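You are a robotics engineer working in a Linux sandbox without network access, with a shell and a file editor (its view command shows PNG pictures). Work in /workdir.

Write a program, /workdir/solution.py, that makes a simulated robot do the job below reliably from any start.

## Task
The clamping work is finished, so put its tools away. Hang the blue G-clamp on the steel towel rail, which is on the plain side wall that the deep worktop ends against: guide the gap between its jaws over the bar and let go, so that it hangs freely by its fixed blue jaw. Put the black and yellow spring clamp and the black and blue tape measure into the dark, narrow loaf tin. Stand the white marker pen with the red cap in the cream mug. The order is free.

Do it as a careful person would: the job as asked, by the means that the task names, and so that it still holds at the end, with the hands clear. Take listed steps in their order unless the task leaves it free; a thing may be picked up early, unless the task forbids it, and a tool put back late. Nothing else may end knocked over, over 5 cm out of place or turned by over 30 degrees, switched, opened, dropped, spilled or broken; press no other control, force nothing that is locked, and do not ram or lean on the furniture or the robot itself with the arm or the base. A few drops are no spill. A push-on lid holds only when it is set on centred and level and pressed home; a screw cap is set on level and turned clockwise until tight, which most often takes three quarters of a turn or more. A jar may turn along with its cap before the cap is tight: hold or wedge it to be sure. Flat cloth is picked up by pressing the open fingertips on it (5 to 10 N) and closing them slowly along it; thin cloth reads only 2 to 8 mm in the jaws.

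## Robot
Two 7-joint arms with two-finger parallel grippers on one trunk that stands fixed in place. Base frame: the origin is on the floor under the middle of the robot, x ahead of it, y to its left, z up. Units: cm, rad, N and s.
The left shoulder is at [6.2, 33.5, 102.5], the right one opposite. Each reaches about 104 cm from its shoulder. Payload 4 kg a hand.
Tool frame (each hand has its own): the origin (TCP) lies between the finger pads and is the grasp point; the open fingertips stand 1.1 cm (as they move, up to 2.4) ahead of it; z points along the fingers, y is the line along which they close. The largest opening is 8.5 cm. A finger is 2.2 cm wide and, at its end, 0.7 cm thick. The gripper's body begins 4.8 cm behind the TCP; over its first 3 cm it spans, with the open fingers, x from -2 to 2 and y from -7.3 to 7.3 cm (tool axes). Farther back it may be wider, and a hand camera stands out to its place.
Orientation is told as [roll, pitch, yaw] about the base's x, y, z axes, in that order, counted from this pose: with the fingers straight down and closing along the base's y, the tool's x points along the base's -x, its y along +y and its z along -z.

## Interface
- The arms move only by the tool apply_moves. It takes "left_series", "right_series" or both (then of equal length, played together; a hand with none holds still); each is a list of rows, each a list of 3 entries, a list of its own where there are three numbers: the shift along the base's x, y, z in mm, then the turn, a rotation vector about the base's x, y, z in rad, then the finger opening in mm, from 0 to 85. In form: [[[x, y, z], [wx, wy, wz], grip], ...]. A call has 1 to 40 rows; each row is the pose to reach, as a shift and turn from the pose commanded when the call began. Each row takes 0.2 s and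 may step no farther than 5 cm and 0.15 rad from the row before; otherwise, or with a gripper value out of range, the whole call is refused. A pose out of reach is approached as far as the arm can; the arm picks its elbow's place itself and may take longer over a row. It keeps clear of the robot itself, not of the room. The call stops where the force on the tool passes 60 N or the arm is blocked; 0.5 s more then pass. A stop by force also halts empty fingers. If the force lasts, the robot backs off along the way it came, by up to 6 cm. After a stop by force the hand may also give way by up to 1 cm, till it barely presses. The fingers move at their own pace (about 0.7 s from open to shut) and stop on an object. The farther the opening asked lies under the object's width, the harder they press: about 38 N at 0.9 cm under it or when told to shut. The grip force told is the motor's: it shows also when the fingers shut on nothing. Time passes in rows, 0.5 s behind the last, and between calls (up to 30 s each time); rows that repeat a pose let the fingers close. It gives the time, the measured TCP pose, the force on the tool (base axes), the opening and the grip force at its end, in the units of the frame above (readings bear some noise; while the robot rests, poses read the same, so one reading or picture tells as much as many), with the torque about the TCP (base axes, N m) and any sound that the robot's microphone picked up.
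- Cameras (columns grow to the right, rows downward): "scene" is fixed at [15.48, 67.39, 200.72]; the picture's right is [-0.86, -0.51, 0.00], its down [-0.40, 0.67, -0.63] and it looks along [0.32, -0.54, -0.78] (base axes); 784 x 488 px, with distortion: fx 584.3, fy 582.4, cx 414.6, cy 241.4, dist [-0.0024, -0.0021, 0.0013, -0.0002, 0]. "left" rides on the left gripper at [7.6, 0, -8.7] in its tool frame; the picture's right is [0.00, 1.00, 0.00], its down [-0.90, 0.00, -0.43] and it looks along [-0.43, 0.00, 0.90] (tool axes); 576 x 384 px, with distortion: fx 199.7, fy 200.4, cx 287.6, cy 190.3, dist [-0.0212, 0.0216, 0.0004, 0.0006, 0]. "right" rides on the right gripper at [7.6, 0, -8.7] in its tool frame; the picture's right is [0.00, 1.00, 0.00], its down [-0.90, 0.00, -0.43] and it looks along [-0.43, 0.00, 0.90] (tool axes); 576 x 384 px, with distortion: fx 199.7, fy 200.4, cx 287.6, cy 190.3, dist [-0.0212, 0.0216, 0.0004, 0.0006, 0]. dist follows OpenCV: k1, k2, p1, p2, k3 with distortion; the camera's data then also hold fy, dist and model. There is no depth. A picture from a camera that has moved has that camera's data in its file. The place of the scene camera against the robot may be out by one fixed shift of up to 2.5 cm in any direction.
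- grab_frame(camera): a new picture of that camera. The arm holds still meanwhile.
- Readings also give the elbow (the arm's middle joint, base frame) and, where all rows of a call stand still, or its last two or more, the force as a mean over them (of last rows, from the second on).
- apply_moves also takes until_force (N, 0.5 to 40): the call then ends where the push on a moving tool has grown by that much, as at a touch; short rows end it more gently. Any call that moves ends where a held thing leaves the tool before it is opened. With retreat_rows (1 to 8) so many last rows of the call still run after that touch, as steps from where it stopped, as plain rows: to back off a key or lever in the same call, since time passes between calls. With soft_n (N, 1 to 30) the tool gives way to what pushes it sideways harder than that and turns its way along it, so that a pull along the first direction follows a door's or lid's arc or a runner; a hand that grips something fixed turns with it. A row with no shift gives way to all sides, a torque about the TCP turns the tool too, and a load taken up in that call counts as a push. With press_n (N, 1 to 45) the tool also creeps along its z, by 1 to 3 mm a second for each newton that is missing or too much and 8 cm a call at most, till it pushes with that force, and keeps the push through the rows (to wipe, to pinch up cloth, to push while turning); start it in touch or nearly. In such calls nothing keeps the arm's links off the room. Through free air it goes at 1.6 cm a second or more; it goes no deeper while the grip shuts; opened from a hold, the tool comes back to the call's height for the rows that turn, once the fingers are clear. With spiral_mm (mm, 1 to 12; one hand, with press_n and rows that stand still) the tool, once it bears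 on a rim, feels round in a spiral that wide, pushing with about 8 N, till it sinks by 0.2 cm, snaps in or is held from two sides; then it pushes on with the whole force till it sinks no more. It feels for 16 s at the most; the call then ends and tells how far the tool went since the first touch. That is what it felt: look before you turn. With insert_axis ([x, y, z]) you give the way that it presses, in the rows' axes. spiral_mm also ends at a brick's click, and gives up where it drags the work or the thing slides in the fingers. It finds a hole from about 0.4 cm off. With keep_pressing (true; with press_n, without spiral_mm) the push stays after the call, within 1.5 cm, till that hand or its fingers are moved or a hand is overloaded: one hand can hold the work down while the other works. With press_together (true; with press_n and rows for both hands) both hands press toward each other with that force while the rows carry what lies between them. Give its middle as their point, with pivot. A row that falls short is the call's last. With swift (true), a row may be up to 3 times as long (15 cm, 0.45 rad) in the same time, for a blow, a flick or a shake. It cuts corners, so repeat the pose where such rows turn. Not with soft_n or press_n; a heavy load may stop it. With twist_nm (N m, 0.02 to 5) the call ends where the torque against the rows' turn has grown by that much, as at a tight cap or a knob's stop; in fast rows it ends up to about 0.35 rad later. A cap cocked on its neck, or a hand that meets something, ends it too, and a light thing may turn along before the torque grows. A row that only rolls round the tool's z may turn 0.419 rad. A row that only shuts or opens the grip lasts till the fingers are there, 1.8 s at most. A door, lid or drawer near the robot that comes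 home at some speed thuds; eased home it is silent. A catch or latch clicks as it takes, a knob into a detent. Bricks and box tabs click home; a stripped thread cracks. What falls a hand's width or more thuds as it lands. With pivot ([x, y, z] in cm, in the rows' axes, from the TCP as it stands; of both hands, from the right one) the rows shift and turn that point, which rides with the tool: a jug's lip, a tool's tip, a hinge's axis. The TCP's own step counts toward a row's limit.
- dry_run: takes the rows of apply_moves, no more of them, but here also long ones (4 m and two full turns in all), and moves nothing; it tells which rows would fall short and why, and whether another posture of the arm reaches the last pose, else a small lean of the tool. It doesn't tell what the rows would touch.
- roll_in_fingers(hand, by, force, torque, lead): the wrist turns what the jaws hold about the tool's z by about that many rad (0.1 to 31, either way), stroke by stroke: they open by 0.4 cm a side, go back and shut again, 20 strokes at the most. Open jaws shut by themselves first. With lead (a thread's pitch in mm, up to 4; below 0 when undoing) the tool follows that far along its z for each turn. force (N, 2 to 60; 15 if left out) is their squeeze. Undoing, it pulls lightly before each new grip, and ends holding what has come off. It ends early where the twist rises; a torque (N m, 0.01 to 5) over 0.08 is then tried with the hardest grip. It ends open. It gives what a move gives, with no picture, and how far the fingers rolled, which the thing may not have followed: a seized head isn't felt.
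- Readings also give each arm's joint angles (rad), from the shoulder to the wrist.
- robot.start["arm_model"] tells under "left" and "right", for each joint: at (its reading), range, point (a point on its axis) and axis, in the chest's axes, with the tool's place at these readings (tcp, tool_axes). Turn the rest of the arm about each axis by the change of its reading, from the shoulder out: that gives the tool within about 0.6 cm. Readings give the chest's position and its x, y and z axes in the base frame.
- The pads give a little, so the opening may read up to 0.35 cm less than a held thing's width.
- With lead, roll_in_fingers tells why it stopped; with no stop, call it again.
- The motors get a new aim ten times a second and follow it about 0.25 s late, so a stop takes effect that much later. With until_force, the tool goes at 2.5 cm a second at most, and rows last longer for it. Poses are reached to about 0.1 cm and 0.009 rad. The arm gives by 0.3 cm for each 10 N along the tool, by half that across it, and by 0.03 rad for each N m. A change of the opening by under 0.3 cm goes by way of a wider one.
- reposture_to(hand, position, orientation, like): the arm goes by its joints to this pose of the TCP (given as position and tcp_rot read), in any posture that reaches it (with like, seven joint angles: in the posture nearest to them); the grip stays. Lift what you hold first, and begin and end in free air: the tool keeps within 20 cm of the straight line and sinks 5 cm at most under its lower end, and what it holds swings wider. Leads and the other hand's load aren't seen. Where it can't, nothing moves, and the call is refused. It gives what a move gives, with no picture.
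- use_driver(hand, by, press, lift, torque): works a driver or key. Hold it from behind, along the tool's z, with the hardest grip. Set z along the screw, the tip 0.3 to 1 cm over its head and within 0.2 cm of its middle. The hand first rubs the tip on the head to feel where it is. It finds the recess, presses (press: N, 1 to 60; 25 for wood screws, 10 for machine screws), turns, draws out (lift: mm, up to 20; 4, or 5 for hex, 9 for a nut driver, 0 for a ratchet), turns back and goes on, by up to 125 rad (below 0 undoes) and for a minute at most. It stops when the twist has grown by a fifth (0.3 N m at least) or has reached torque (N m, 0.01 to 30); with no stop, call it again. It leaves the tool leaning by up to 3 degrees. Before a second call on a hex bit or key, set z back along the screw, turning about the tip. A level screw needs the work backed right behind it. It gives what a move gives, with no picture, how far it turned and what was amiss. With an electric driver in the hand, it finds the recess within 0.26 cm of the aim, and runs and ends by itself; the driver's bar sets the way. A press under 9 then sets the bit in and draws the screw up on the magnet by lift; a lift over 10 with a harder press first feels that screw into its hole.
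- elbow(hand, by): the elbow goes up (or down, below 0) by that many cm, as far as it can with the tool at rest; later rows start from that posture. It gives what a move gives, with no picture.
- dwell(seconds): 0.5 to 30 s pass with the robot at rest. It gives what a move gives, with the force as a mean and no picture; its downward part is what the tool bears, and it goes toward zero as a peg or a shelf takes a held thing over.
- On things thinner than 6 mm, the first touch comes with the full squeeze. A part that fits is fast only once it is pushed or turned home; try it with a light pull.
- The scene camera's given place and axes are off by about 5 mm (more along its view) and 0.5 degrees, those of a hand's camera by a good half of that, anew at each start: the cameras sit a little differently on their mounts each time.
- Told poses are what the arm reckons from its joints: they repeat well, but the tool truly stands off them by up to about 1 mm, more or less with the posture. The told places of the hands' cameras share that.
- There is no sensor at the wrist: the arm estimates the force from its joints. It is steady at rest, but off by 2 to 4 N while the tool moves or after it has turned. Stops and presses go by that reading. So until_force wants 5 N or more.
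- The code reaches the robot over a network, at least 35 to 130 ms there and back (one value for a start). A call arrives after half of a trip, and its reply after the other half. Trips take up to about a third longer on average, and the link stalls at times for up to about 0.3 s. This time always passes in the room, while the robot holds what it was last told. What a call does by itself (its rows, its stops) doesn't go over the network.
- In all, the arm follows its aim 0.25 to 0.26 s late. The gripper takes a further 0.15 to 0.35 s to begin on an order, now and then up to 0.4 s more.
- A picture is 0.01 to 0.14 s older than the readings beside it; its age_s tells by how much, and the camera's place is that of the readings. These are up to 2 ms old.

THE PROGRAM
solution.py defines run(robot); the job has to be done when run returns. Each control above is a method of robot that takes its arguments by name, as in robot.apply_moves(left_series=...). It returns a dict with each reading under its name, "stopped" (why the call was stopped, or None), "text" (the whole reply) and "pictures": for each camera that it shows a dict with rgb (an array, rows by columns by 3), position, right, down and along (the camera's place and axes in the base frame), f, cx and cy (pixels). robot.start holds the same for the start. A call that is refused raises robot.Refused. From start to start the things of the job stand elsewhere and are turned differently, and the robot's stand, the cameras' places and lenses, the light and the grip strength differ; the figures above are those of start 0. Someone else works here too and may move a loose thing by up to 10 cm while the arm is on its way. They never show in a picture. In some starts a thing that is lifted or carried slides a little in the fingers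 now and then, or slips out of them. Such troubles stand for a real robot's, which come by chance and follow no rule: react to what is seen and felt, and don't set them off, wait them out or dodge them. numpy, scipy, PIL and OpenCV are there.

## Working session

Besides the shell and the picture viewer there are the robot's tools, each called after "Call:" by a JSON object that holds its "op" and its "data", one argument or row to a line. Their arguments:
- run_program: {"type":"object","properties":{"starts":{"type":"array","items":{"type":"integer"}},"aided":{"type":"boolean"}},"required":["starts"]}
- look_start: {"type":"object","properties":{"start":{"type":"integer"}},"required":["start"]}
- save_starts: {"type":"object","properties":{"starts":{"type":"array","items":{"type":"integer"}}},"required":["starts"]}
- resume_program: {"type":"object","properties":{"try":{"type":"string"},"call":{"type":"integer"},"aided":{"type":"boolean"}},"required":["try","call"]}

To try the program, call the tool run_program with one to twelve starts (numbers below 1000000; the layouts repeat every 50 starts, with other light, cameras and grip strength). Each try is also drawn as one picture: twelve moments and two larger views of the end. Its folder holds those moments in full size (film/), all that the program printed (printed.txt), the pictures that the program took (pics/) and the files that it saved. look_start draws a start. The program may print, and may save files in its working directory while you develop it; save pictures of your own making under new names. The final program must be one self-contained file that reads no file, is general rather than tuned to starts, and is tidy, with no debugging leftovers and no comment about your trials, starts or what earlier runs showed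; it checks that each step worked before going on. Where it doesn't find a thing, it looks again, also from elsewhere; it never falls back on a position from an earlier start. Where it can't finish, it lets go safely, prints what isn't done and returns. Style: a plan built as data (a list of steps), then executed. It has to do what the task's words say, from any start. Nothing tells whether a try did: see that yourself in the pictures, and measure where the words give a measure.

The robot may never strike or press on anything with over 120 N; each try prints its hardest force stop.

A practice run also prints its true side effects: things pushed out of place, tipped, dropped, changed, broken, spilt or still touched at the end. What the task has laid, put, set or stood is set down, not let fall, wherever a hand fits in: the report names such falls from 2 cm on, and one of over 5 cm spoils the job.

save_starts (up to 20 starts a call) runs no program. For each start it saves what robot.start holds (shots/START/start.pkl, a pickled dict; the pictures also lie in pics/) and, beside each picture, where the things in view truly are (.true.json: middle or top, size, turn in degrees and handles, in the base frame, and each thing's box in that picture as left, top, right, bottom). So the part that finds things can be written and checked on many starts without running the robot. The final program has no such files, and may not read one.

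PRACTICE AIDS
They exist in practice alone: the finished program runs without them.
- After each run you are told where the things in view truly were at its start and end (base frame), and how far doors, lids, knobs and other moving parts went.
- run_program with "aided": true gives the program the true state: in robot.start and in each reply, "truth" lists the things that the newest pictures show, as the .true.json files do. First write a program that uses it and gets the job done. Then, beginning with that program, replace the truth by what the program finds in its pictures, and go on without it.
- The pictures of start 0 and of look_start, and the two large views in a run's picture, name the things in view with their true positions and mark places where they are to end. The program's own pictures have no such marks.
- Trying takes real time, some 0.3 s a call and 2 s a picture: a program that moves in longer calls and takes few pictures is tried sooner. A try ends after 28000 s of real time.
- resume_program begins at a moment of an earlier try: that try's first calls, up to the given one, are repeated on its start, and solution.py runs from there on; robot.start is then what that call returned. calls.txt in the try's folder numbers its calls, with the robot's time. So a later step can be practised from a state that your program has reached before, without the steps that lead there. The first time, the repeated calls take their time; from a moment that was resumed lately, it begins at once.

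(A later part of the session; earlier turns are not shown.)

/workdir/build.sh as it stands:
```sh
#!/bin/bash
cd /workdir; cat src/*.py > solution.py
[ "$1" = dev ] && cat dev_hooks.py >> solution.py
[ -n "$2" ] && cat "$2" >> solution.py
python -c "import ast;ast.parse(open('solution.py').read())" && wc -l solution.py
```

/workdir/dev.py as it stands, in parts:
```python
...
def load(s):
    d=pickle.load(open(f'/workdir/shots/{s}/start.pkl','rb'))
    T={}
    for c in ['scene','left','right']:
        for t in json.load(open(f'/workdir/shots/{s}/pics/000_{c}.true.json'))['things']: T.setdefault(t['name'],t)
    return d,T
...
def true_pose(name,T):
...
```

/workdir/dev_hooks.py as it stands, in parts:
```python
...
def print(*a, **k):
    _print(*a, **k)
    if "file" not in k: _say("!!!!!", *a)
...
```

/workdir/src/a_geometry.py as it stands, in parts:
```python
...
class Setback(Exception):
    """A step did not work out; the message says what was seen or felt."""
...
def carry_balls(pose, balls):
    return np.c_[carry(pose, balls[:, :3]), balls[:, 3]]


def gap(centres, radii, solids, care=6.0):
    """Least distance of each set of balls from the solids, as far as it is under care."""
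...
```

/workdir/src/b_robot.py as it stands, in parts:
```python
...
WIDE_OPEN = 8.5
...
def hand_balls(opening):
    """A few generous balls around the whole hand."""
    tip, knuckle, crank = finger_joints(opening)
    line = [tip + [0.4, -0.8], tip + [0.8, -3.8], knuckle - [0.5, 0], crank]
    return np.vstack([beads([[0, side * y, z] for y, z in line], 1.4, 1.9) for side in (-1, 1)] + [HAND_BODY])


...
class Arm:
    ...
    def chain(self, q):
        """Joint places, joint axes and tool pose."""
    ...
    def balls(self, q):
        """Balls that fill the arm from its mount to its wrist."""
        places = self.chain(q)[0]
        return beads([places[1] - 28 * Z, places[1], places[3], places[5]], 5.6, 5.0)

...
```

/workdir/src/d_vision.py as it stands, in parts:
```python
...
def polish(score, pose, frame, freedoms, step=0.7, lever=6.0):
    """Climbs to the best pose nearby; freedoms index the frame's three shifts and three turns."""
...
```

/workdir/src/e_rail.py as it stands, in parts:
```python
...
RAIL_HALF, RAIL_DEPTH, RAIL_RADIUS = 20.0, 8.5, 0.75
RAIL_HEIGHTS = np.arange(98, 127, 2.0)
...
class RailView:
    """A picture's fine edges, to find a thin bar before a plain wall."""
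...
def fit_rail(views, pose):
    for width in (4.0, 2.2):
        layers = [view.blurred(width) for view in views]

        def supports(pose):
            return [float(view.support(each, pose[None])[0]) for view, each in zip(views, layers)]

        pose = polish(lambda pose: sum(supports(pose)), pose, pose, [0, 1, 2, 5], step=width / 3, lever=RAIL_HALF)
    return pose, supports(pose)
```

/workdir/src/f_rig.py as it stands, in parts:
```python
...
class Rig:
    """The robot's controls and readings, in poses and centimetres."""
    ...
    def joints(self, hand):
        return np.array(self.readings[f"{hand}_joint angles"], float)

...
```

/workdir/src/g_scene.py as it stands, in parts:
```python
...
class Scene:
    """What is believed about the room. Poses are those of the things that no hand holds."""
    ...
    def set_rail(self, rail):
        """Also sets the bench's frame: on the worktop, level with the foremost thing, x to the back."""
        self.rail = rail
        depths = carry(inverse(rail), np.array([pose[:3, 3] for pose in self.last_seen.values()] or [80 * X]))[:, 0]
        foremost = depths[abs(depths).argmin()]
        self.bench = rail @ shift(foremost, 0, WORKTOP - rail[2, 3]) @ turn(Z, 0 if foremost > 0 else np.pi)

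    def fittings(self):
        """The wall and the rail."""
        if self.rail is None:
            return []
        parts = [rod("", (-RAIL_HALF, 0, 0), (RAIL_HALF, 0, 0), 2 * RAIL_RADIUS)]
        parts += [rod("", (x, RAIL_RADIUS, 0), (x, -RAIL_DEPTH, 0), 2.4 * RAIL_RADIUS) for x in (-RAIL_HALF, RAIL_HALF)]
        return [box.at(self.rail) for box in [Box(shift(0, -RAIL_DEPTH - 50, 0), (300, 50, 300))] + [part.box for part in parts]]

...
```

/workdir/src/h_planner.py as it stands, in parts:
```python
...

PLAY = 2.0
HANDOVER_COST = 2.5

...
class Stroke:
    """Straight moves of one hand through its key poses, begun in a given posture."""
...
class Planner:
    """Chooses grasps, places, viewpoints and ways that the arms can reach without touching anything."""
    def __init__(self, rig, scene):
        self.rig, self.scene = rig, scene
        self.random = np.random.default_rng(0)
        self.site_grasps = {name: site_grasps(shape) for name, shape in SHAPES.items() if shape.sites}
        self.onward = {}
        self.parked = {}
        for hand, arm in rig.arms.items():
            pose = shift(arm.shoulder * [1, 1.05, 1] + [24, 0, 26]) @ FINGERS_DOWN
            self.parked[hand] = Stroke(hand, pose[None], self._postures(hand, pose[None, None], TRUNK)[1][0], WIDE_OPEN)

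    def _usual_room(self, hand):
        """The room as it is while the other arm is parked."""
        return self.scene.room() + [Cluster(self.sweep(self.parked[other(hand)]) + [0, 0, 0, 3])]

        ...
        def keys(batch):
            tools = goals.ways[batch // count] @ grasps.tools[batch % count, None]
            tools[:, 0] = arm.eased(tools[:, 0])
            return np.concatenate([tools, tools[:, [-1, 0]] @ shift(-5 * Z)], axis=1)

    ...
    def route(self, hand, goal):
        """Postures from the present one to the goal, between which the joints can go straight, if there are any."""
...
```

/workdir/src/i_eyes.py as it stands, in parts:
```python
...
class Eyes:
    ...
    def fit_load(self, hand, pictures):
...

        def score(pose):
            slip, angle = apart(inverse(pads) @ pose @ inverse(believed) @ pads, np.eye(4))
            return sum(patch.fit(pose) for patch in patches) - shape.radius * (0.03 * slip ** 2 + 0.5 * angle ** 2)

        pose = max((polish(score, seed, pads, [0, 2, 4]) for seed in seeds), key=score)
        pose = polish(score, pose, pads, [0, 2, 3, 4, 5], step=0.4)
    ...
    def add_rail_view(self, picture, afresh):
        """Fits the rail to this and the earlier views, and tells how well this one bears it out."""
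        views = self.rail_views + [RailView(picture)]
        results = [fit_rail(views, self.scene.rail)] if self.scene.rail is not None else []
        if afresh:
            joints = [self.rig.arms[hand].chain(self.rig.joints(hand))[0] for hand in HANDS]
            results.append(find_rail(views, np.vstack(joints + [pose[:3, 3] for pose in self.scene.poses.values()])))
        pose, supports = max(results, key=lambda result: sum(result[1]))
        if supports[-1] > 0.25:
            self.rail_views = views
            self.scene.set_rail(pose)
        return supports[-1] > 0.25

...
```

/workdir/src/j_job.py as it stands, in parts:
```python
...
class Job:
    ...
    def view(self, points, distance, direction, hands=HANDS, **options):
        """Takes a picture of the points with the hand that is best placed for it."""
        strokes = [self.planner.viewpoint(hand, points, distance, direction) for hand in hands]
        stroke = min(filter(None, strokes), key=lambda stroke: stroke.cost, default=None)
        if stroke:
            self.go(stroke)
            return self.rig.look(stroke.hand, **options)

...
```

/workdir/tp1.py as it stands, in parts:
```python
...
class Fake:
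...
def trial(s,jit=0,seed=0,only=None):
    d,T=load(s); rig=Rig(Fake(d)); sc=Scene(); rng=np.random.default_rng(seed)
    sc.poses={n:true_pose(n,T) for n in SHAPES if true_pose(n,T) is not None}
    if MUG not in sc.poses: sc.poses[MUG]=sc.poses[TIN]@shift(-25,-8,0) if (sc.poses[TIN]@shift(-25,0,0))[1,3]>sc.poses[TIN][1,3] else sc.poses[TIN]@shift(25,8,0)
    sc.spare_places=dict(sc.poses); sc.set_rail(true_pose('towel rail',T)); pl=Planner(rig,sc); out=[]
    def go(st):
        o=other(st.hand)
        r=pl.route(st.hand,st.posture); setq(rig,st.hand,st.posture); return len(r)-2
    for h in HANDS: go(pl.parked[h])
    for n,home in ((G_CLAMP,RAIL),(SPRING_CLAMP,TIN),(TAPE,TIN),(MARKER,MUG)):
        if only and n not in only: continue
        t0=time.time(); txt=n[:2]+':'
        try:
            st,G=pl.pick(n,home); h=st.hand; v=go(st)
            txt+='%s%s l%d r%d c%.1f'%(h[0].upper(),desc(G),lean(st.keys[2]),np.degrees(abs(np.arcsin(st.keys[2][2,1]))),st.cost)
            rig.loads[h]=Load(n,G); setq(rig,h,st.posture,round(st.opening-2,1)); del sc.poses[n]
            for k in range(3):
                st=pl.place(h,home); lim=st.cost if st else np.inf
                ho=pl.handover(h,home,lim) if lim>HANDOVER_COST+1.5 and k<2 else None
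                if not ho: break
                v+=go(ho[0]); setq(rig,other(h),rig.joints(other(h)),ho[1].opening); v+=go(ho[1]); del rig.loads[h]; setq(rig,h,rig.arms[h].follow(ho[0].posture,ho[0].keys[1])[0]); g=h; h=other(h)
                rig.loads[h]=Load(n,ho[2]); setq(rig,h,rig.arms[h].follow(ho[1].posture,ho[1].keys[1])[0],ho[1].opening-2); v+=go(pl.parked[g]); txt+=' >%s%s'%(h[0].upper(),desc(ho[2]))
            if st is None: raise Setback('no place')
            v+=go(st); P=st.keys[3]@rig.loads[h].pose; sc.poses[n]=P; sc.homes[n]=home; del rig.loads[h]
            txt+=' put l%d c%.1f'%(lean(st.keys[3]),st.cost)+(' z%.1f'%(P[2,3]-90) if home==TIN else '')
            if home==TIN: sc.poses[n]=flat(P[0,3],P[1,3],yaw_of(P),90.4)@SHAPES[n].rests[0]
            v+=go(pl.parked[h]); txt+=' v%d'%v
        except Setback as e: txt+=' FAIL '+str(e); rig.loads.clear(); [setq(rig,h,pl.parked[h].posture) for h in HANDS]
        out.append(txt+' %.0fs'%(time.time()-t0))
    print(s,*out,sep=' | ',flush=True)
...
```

View /workdir/runs/007_start29/pics/025_scene.png

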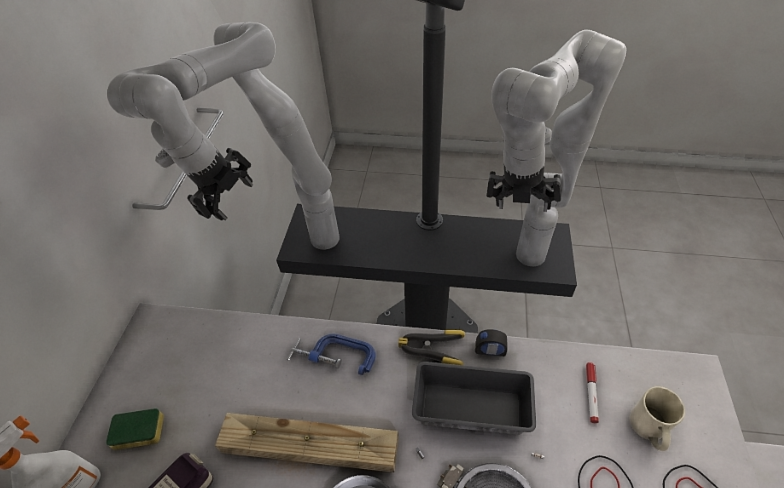

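```bash
cd /workdir; python - <<'E'
p='src/h_planner.py'; s=open(p).read()
a=s.index("        self.parked = {}"); b=s.index("    def _usual_room")
s=s[:a]+'''        self.parked = {hand: Stroke(hand, arm.chain(PARKED[None])[2], PARKED, WIDE_OPEN) for hand, arm in rig.arms.items()}

'''+s[b:]
s=s.replace("PLAY = 2.0\n","PARKED = np.array([0, -0.25, 0, 1.25, 0, 1.85, 1.6])\nPLAY = 2.0\n")
open(p,'w').write(s)
p='src/e_rail.py'; s=open(p).read()
s=s.replace('''        pose = polish(lambda pose: sum(supports(pose)), pose, pose, [0, 1, 2, 5], step=width / 3, lever=RAIL_HALF)
''','''        def score(pose):
            return sum(supports(pose)) - abs(pose[2, 3] - np.clip(pose[2, 3], RAIL_HEIGHTS[0], RAIL_HEIGHTS[-1]))

        pose = polish(score, pose, pose, [0, 1, 2, 5], step=width / 3, lever=RAIL_HALF)
''')
open(p,'w').write(s)
p='src/i_eyes.py'; s=open(p).read()
s=s.replace("views = self.rail_views + [RailView(picture)]","views = [view for view in self.rail_views if np.linalg.norm(view.picture.eye - picture.eye) > 4] + [RailView(picture)]")
open(p,'w').write(s)
p='tp1.py'; s=open(p).read()
s=s.replace("sc.spare_places=dict(sc.poses);","sc.spare_places=dict(sc.poses); sc.last_seen=dict(sc.poses);")
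s=s.replace("r=pl.route(st.hand,st.posture); setq","r=pl.route(st.hand,st.posture)\n        if r is None: raise Setback('route')\n        setq")
open(p,'w').write(s)
E
python - <<'E'
from tp1 import *
o=[]
for s in SS:
    d,T=load(s); rig=Rig(Fake(d)); sc=Scene(); sc.set_rail(true_pose('towel rail',T)); pl=Planner(rig,sc) if s==SS[0] else pl
    arm=rig.arms['right']; m=99
    for q in np.linspace(rig.joints('right'),PARKED,8):
        B=np.vstack([arm.balls(q),carry_balls(arm.chain(q)[2],hand_balls(8.5))]); m=min(m,gap(B[:,:3],B[:,3],sc.fittings(),40))
    o.append(round(float(m)))
print(o); print(pl.parked['left'].keys[0], arm.chain(PARKED)[0])
E
./build.sh dev
```

```text
[18, 40, 28, 12, 32, 40, 30, 24, 30, 29, 40, 38, 35, 40, 17, 24, 12, 40, 29, 17, 40, 37, 31, 27, 30, 30, 38, 29, 26, 22, 35, 40, 32, 40, 33, 30, 40, 40, 24, 30]
[[ -0.03  -0.96   0.29  30.96]
 [ -1.     0.03   0.    32.86]
 [ -0.01  -0.29  -0.96 130.59]
 [  0.     0.     0.     1.  ]] [[  6.   -32.99  89.62]
 [  6.   -33.53 102.46]
 [  0.79 -34.16 122.84]
 [ -4.4  -33.53 143.22]
 [ 13.14 -32.89 154.48]
 [ 22.05 -32.88 160.21]
 [ 26.86 -32.86 144.17]
 [ 30.94 -32.86 130.56]]
2013 solution.py
```

Call:
{"op": "run_program", "data": {
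  "starts": [29],
  "aided": true
}}

```text
start 29: the program ran to its end; ended at 814 s after 355 calls; force stops 0; side effects: none; picture: runs/008_start29/film.png
truly, at the start (base frame, cm): spring clamp middle [52.7, 4.9, 91.2], turned -90.0 degrees; loaf tin middle [64.0, 15.0, 93.5], turned -90.0 degrees; tape measure middle [49.3, 19.0, 93.3], turned -90.0 degrees; marker pen middle [57.8, 41.5, 90.9], turned 177.0 degrees; mug top [63.3, 52.5, 90.7], turned -2.0 degrees; g clamp middle [54.7, -17.4, 91.3], turned 79.0 degrees; towel rail top [10.0, -62.5, 110.7], turned -90.0 degrees; support batten middle [75.5, -18.0, 92.2], turned -90.0 degrees
truly, at the end (base frame, cm): spring clamp middle [66.6, 18.0, 91.7], turned -86.0 degrees; loaf tin middle [64.0, 15.0, 93.5], turned -90.0 degrees; tape measure middle [63.9, 7.2, 94.9], turned -89.0 degrees; marker pen middle [63.2, 52.4, 97.4], turned 45.0 degrees; g clamp middle [14.1, -63.1, 103.2], turned -106.0 degrees; towel rail top [10.0, -62.5, 110.7], turned -90.0 degrees
truly, parts that move: spare battery release button turns from 0 (shut) to 14 (open) degrees: -0 at the start, -0 to -0 on the way, -0 at the end; spray bottle trigger turns from 0 (shut) to 20 (open) degrees: -0 at the start, -0 to -0 on the way, -0 at the end; meter dial turns from 0 (shut) to 165 (open) degrees: 0 at the start, 0 to 0 on the way, 0 at the end; top tool drawer slides from 0 (shut) to 420 (open) mm: 0 at the start, 0 to 0 on the way, 0 at the end
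locate the towel rail: the robot refused a move (it found no way there; nothing moved)
hang the G-clamp on the towel rail: no free way was found for the right arm
hang the G-clamp on the towel rail: the left hand has no way to the towel rail in this grasp
hang the G-clamp on the towel rail: the left hand has no way to the towel rail in this grasp
hang the G-clamp on the towel rail: the left hand has no way to the towel rail in this grasp
hang the G-clamp on the towel rail: the left hand has no way to the towel rail in this grasp
set down what is held: the G-clamp left the fingers
put the spring clamp into the loaf tin: the spring clamp left the fingers
put the spring clamp into the loaf tin: the loaf tin is no longer where it was
stand the marker pen in the mug: the marker pen left the fingers
hang the G-clamp on the towel rail: the fingers shut to 1.2 cm where the G-clamp should be 2.0 cm wide
All the tools are put away.
sim time 814 pictures 90
```

```bash
cd /workdir; grep -v "viewpoint\|  spot" runs/008_start29/trace.txt | cut -c1-170 | awk '/repost/{n++; last=$0; next} {if(n){print last, "x" n; n=0} print}' | head -190
```

```text
   0.0 ===== survey the room
   0.0 look #0s [107.   7. 196.]
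   0.0    scan #0s G-(52.1 -18.0 91.3 y79) mu(60.8 52.5 90.0 y-2) sp(48.1 4.5 91.2 y-89) ta(46.7 18.6 93.3 y-91) lo(61.7 14.6 90.0 y90) ma(55.2 41.3 90.9 y177)
   0.0    rail #0s True (8.0 -62.9 110.5 y1) [0.61]
  17.7    repost r (30.9 -32.9 130.6 y91) w8.50 F [-0.  1.  3.]   x3
  17.7 look #1s [107.   7. 196.]
  17.7    scan #1s G-(52.1 -18.0 91.3 y79) mu(60.8 52.5 90.0 y-2) sp(48.1 4.5 91.2 y-89) ta(46.7 18.6 93.3 y-91) lo(61.7 14.6 90.0 y90) ma(55.2 41.3 90.9 y177)
  17.7    rail #1s True (11.0 -61.5 113.6 y7) [0.5]
  17.7 ===== True
  17.7 ===== locate the towel rail
  23.9    repost l (13.7 -15.3 130.4 y-70) w8.50 F [ 1. -0. -1.]   x2
  23.9 look #2l [ 19. -11. 140.]
  23.9    rail #2l True (9.0 -63.2 110.0 y4) [0.43 0.68]
  29.1    repost l (60.2 -11.8 120.2 y-96) w8.50 F [-1.  0.  0.]   x1
  29.1 !!!!! locate the towel rail: the robot refused a move (it found no way there; nothing moved)
  34.5    repost l (15.9 -14.9 133.1 y-45) w8.50 F [ 1.  0. -1.]   x2
  34.5 look #3l [ 21. -11. 143.]
  34.5    rail #3l True (8.9 -63.2 110.1 y3) [0.49 0.67]
  46.7    repost l (29.2 -39.9 110.3 y147) w8.50 F [-1. -2. -0.]   x4
  46.7 look #4l [ 28. -29. 114.]
  46.7    rail #4l True (9.2 -62.9 110.0 y0) [0.46 0.07 0.1 ]
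  75.7    repost r (4.6 -59.7 129.5 y76) w8.50 F [-2.  1.  3.]   x2
  75.7 look #5r [  2. -51. 136.]
  75.7    rail #5r True (9.9 -62.5 109.8 y0) [0.71 0.76 0.57]
  75.7 ===== True
  75.7 ===== locate the things on the worktop
  84.3    repost l (62.8 18.1 115.9 y-71) w8.50 F [-1.  0. -1.]   x3
  84.3 look #6l [ 62.  15. 127.]
  84.3    scan #6l G-(52.1 -18.0 91.3 y79) mu(60.8 52.5 90.0 y-2) sp(48.1 4.5 91.2 y-89) ta(46.7 18.6 93.3 y-91) lo(61.7 14.6 90.0 y90) ma(55.2 41.3 90.9 y177)
  92.8    repost r (54.0 -22.2 110.5 y82) w8.50 F [-2. -0.  4.]   x3
  92.8 look #7r [ 53. -18. 121.]
  92.8    scan #7r G-(52.1 -18.0 91.3 y79) mu(60.8 52.5 90.0 y-2) sp(50.6 5.3 91.2 y-90) ta(46.7 18.6 93.3 y-91) lo(64.0 15.1 90.0 y89) ma(55.2 41.3 90.9 y177)
  98.0    repost l (57.5 54.4 116.6 y-2) w8.50 F [-2.  0. -1.]   x2
  98.0 look #8l [ 62.  54. 127.]
  98.0    scan #8l G-(54.7 -17.8 91.3 y79) mu(60.8 52.5 90.0 y-2) sp(50.6 5.3 91.2 y-90) ta(46.7 18.6 93.3 y-91) lo(64.0 15.1 90.0 y89) ma(55.2 41.3 90.9 y177)
  98.0 ===== True
  98.0 ===== hang the G-clamp on the towel rail
 100.2    apply_ l (57.5 54.4 116.6 y-2) w8.50 F [-2.  0. -0.]  
 101.9    apply_ r (54.0 -22.1 110.5 y82) w8.50 F [-2. -0.  3.]  
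 119.6    repost l (30.9 32.9 130.6 y-91) w8.50 F [-0.  2.  1.]   x6
 119.6 PICK G-clamp left c5.0 lean15 w2.2 at[4.2 3.7 0.1] z[-0.26 -0.   -0.97] y[-0.  1.  0.]
 127.3    repost l (51.8 -12.5 104.8 y-100) w8.50 F [-0. -0. -1.]   x2
 127.3 look #9l [ 51. -18. 115.]
 131.7    apply_ l (52.2 -10.9 97.7 y-101) w8.50 F [-0.  1.  2.]  
 131.7 look #10l [ 51. -16. 108.]
 131.7    confirm #10l G-clamp True
 134.1    apply_ l (52.2 -10.9 97.8 y-101) w4.19 F [0. 1. 2.]  
 137.2    apply_ l (51.8 -12.2 92.8 y-101) w4.19 F [1. 1. 0.]  
 139.1    apply_ l (51.9 -12.1 92.8 y-101) w2.21 F [-1. -0. -0.]  
 141.4    apply_ l (51.8 -12.2 104.8 y-101) w2.16 F [-2. -1. -6.]  
 141.4 look #11l [ 51. -17. 115.]
 141.4    fit_load #11l d5.73 at[4.5 3.8 0.5] z[-0.6  0.  -0.8] y[-0.01  1.    0.01]
 141.4 PLACE towel rail None 
 141.4 HANDOVER at[-3.6  0.   0.4] z[ 0.   -0.26  0.97] y[-1.  0.  0.]
 142.8    apply_ r (31.0 -32.8 130.6 y91) w8.50 F [-3. -1.  4.]  
 154.3    repost r (60.4 -3.9 122.3 y14) w8.50 F [-3.  2.  2.]   x4
 154.3 look #12l [ 59.  19. 128.]
 154.3 look #13r [ 61. -12. 131.]
 154.3    fit_load #12l #13r d1.47 at[4.5 3.7 0.8] z[-0.65  0.14 -0.74] y[-0.03  0.98  0.22]
 156.6    apply_ r (60.3 -3.9 122.3 y14) w4.24 F [-2.  2.  1.]  
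 158.0    apply_ r (59.2 -3.9 120.8 y-26) w4.24 F [1. 1. 1.]  
 161.8    apply_ r (61.9 3.9 121.0 y-25) w4.24 F [-1. -1. -2.]  
 163.8    apply_ r (61.8 3.9 121.1 y-25) w2.21 F [-2.  0. -1.]  
 165.6    apply_ l (55.1 8.1 127.2 y22) w4.13 F [ 1. -1. -1.]  
 167.3    apply_ l (52.5 15.4 129.2 y22) w4.13 F [ 1. -3. -2.]  
 174.2    repost l (30.9 32.9 130.6 y-91) w4.13 F [-1.  0. -0.]   x3
 174.2 look #14r [ 61.  -5. 128.]
 174.2    fit_load #14r d0.61 at[-3.6  0.3  0.3] z[-0.02 -0.21  0.98] y[-1.   -0.01 -0.02]
 174.2 PLACE towel rail right c1.6 lean87 w2.2 (14.9 -62.5 102.8 y-90)
 185.3    apply_ l (31.0 32.9 130.6 y-91) w8.50 F [-1.  0. -0.]  
 189.5    repost l (23.5 -14.9 131.3 y174) w8.50 F [-1. -2. -2.]   x2
 189.5 look #15l [ 21.  -8. 141.]
 189.5 PLACE towel rail right c1.2 lean87 w2.2 (9.9 -62.5 102.8 y-90)
 189.5 !!!!! hang the G-clamp on the towel rail: no free way was found for the right arm
 224.6    repost l (12.6 -10.5 146.4 y-127) w8.50 F [ 1. -2. -2.]   x2
 224.6 look #16l [ 13.  -8. 158.]
 224.6    rail #16l True (9.9 -62.6 109.8 y0) [0.5  0.03 0.05 0.38]
 260.1    repost l (26.1 -17.7 111.1 y-12) w8.50 F [ 3. -1. -0.]   x2
 260.1 look #17l [ 35. -11. 110.]
 260.1    rail #17l True (10.3 -63.3 109.7 y-2) [0.16 0.34 0.21]
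 281.1    repost r (4.5 -61.3 129.7 y95) w2.00 F [ 0. -4. -5.]   x3
 281.1 look #18r [  5. -52. 136.]
 281.1    rail #18r True (9.6 -62.6 110.1 y-2) [0.48 0.49 0.67]
 288.5    repost l (30.9 32.9 130.6 y-91) w8.50 F [-1.  0. -1.]   x2
 288.5 look #19r [  5. -52. 136.]
 288.5    fit_load #19r d9.71 at[-2.6  1.1 -0.8] z[ 0.57 -0.23  0.79] y[-0.79  0.08  0.6 ]
 288.5 PLACE towel rail None 
 288.5 HANDOVER at[ 3.6  3.  -0. ] z[ 0.26 -0.97 -0.  ] y[ 0. -0.  1.]
 289.9    apply_ l (30.9 32.8 130.6 y-91) w8.50 F [-1.  0. -2.]  
 317.4    repost l (49.9 6.4 118.9 y106) w8.50 F [-2. -1. -2.]   x7
 317.4 look #20l [ 45.  17. 118.]
 317.4 look #21r [ 44.  -1. 125.]
 317.4    fit_load #20l #21r d0.74 at[-2.6  1.5 -0.9] z[ 0.58 -0.2   0.79] y[-0.78  0.13  0.61]
 319.6    apply_ l (49.9 6.4 118.9 y106) w4.00 F [-2. -1. -2.]  
 320.5    apply_ l (50.8 6.2 119.0 y104) w4.00 F [ 0.  1. -0.]  
 324.3    apply_ l (53.2 0.5 113.8 y104) w4.00 F [ 1. -1.  0.]  
 325.8    apply_ l (53.1 0.5 113.8 y103) w1.31 F [-1. -2.  0.]  
 327.4    apply_ r (52.6 -5.1 118.9 y106) w3.97 F [-2. -1.  1.]  
 329.1    apply_ r (46.5 -7.8 123.2 y105) w3.97 F [-1.  1. -0.]  
 334.4    repost r (30.9 -32.9 130.6 y91) w3.97 F [ 0. -2. -0.]   x2
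 334.4 look #22l [ 49.  11. 113.]
 334.4    fit_load #22l d13.30 at[-1.4  1.1  0. ] z[-0.62 -0.79  0.03] y[0.02 0.02 1.  ]
 334.4 PLACE towel rail None 
 334.4 HANDOVER None
 334.4 !!!!! hang the G-clamp on the towel rail: the left hand has no way to the towel rail in this grasp
 334.4 look #23l [ 49.  11. 113.]
 334.4    fit_load #23l d0.00 at[-1.4  1.1  0. ] z[-0.62 -0.79  0.03] y[0.02 0.02 1.  ]
 334.4 PLACE towel rail None 
 334.4 HANDOVER None
 334.4 !!!!! hang the G-clamp on the towel rail: the left hand has no way to the towel rail in this grasp
 334.4 look #24l [ 49.  11. 113.]
 334.4    fit_load #24l d0.00 at[-1.4  1.1  0. ] z[-0.62 -0.79  0.03] y[0.02 0.02 1.  ]
 334.4 PLACE towel rail None 
 334.4 HANDOVER None
 334.4 !!!!! hang the G-clamp on the towel rail: the left hand has no way to the towel rail in this grasp
 334.4 look #25l [ 49.  11. 113.]
 334.4    fit_load #25l d0.00 at[-1.4  1.1  0. ] z[-0.62 -0.79  0.03] y[0.02 0.02 1.  ]
 334.4 PLACE towel rail None 
 334.4 HANDOVER None
 334.4 !!!!! hang the G-clamp on the towel rail: the left hand has no way to the towel rail in this grasp
 334.4 ===== False
 334.4 ===== set down what is held
 334.4 look #26l [ 49.  11. 113.]
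 334.4    fit_load #26l d0.00 at[-1.4  1.1  0. ] z[-0.62 -0.79  0.03] y[0.02 0.02 1.  ]
 334.4 PLACE worktop left c1.8 lean67 w1.3 (54.6 -17.4 92.5 y-180)
 334.4 PLACE worktop left c1.8 lean67 w1.3 (54.6 -17.4 92.5 y-180)
 340.3    repost l (54.6 -13.6 117.1 y-176) w1.31 F [-0.  0. -3.]   x1
 342.9 !!!!! set down what is held: the G-clamp left the fingers
 342.9 ===== True
 342.9 ===== put the spring clamp into the loaf tin
 344.7    apply_ l (55.9 -15.7 111.5 y-154) w8.48 F [ 0. -1.  2.]  
 346.2    apply_ r (30.9 -32.9 130.6 y91) w8.50 F [-0. -3.  1.]  
 354.9    repost l (30.9 32.9 130.6 y-91) w8.48 F [2. 0. 2.]   x3
 354.9 PICK spring clamp left c3.3 lean15 w1.5 at[-2.2 -2.7  0.2] z[ 0.25  0.06 -0.97] y[ 0.22 -0.97  0.  ]
 364.8    repost l (47.9 7.8 104.9 y-77) w8.48 F [2. 0. 1.]   x2
 364.8 look #27l [ 49.   3. 115.]
 369.4    apply_ l (47.5 8.9 97.7 y-76) w8.48 F [ 1. -1.  3.]  
 369.4 look #28l [ 49.   4. 108.]
 369.4    confirm #28l spring clamp True
 371.5    apply_ l (47.5 8.8 97.8 y-76) w3.52 F [1. 0. 2.]  
 374.7    apply_ l (47.8 7.7 92.8 y-76) w3.52 F [ 1. -1. -0.]  
 376.2    apply_ l (47.8 7.7 92.8 y-76) w1.60 F [ 1. -1.  0.]  
 379.0 !!!!! put the spring clamp into the loaf tin: the spring clamp left the fingers
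 381.0    apply_ l (47.9 7.6 105.0 y-76) w8.48 F [ 0. -1. -1.]  
 381.9    apply_ r (30.9 -32.9 130.6 y91) w8.50 F [-2. -2. -1.]  
 386.9    repost l (58.2 16.9 113.2 y-12) w8.48 F [-1. -2. -0.]   x2
 386.9 look #29l [ 64.  15. 123.]
 386.9    at_home #29l spring clamp False None (55.1 7.8 91.7 y25) m0.23 v0.50 o-0.04
 390.4    repost l (53.7 24.1 111.5 y0) w8.48 F [-0.  0. -2.]   x1
 390.4 look #30l [ 59.  23. 122.]
 390.4    at_home #30l spring clamp False None (58.2 17.8 91.7 y71) m0.51 v0.34 o-0.02
 390.4 look #31s [109.   7. 196.]
 390.4    scan #31s mu(63.2 52.5 90.0 y-3) ta(49.3 18.9 93.3 y-89) lo(64.0 15.1 90.0 y90) ma(57.7 41.4 90.9 y176) G-(50.4 -17.6 91.3 y145) sp(49.4 7.9 91.2 y-82)
 398.0    repost l (44.1 11.6 111.8 y-32) w8.48 F [ 1. -1. -0.]   x1
 398.0 look #32l [ 50.   8. 121.]
 398.0    scan #32l mu(63.2 52.5 90.0 y-3) ta(49.3 18.9 93.3 y-89) lo(64.0 15.1 90.0 y90) ma(57.7 41.4 90.9 y176) G-(50.4 -17.6 91.3 y145) sp(49.4 7.9 91.2 y-82)
 400.6    apply_ l (44.1 11.6 111.8 y-32) w8.48 F [ 1. -1. -1.]  
 401.5    apply_ r (30.9 -32.9 130.6 y91) w8.50 F [-2. -2.  0.]  
 407.4    repost l (30.9 32.9 130.6 y-91) w8.48 F [1. 0. 0.]   x2
 407.4 PICK spring clamp left c3.1 lean8 w1.5 at[-2.1  2.7  0.2] z[ 0. -0. -1.] y[-0.22 -0.97  0.  ]
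 414.9    repost l (51.7 10.5 104.9 y-94) w8.48 F [-0.  1.  0.]   x2
 414.9 look #33l [ 50.   3. 114.]
 419.3    apply_ l (51.2 10.7 97.9 y-95) w8.48 F [ 2. -2. -0.]  
 419.3 look #34l [ 49.   3. 107.]
 419.3    confirm #34l spring clamp True
 421.2    apply_ l (51.2 10.6 97.8 y-95) w3.52 F [ 2. -2.  0.]  
 424.4    apply_ l (51.8 10.6 92.9 y-95) w3.52 F [-2.  0. -0.]  
 425.9    apply_ l (51.8 10.6 92.9 y-95) w1.60 F [-1.  0.  0.]  
 428.1    apply_ l (51.9 10.5 104.9 y-95) w1.60 F [-1.  0. -2.]  
 428.1 look #35l [ 50.   3. 114.]
 428.1    fit_load #35l d0.93 at[-2.4  2.7  0.2] z[ 0.04 -0.09 -0.99] y[-0.24 -0.97  0.08]
 428.1 PLACE loaf tin left c2.2 lean31 w1.6 (64.6 12.7 93.2 y-82)
 429.6    apply_ r (30.9 -32.9 130.6 y91) w8.50 F [-0. -2.  0.]  
 443.3    repost r (34.2 -0.3 111.7 y1) w8.50 F [-1. -1.  1.]   x4
 443.3 look #36r [ 32.  -2. 123.]
 443.3 PLACE loaf tin left c2.2 lean31 w1.6 (64.6 12.7 93.2 y-82)
 447.3    repost l (65.6 14.8 108.7 y-96) w1.60 F [-2.  0. -1.]   x2
 447.3 look #37l [ 61.   6. 114.]
 447.3 look #38r [ 32.  -2. 123.]
 447.3    fit_load #37l #38r d1.34 at[-2.3  2.6  0.8] z[ 0.01  0.18 -0.98] y[-0.23 -0.96 -0.18]
 447.3    confirm #37l loaf tin True
 447.3    confirm #38r loaf tin True
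 447.3 PLACE loaf tin left c2.4 lean30 w1.6 (64.0 17.5 93.0 y-86)
 451.0    repost l (65.3 19.3 108.2 y-98) w1.60 F [-3.  0. -2.]   x2
 451.0 look #39l [ 60.  10. 114.]
 451.0 look #40r [ 32.  -2. 123.]
 451.0    fit_load #39l #40r d0.23 at[-2.2  2.6  0.6] z[ 0.01  0.18 -0.98] y[-0.23 -0.96 -0.18]
 451.0    confirm #39l loaf tin False
 451.0    confirm #40r loaf tin True
 451.0 !!!!! put the spring clamp into the loaf tin: the loaf tin is no longer where it was
```

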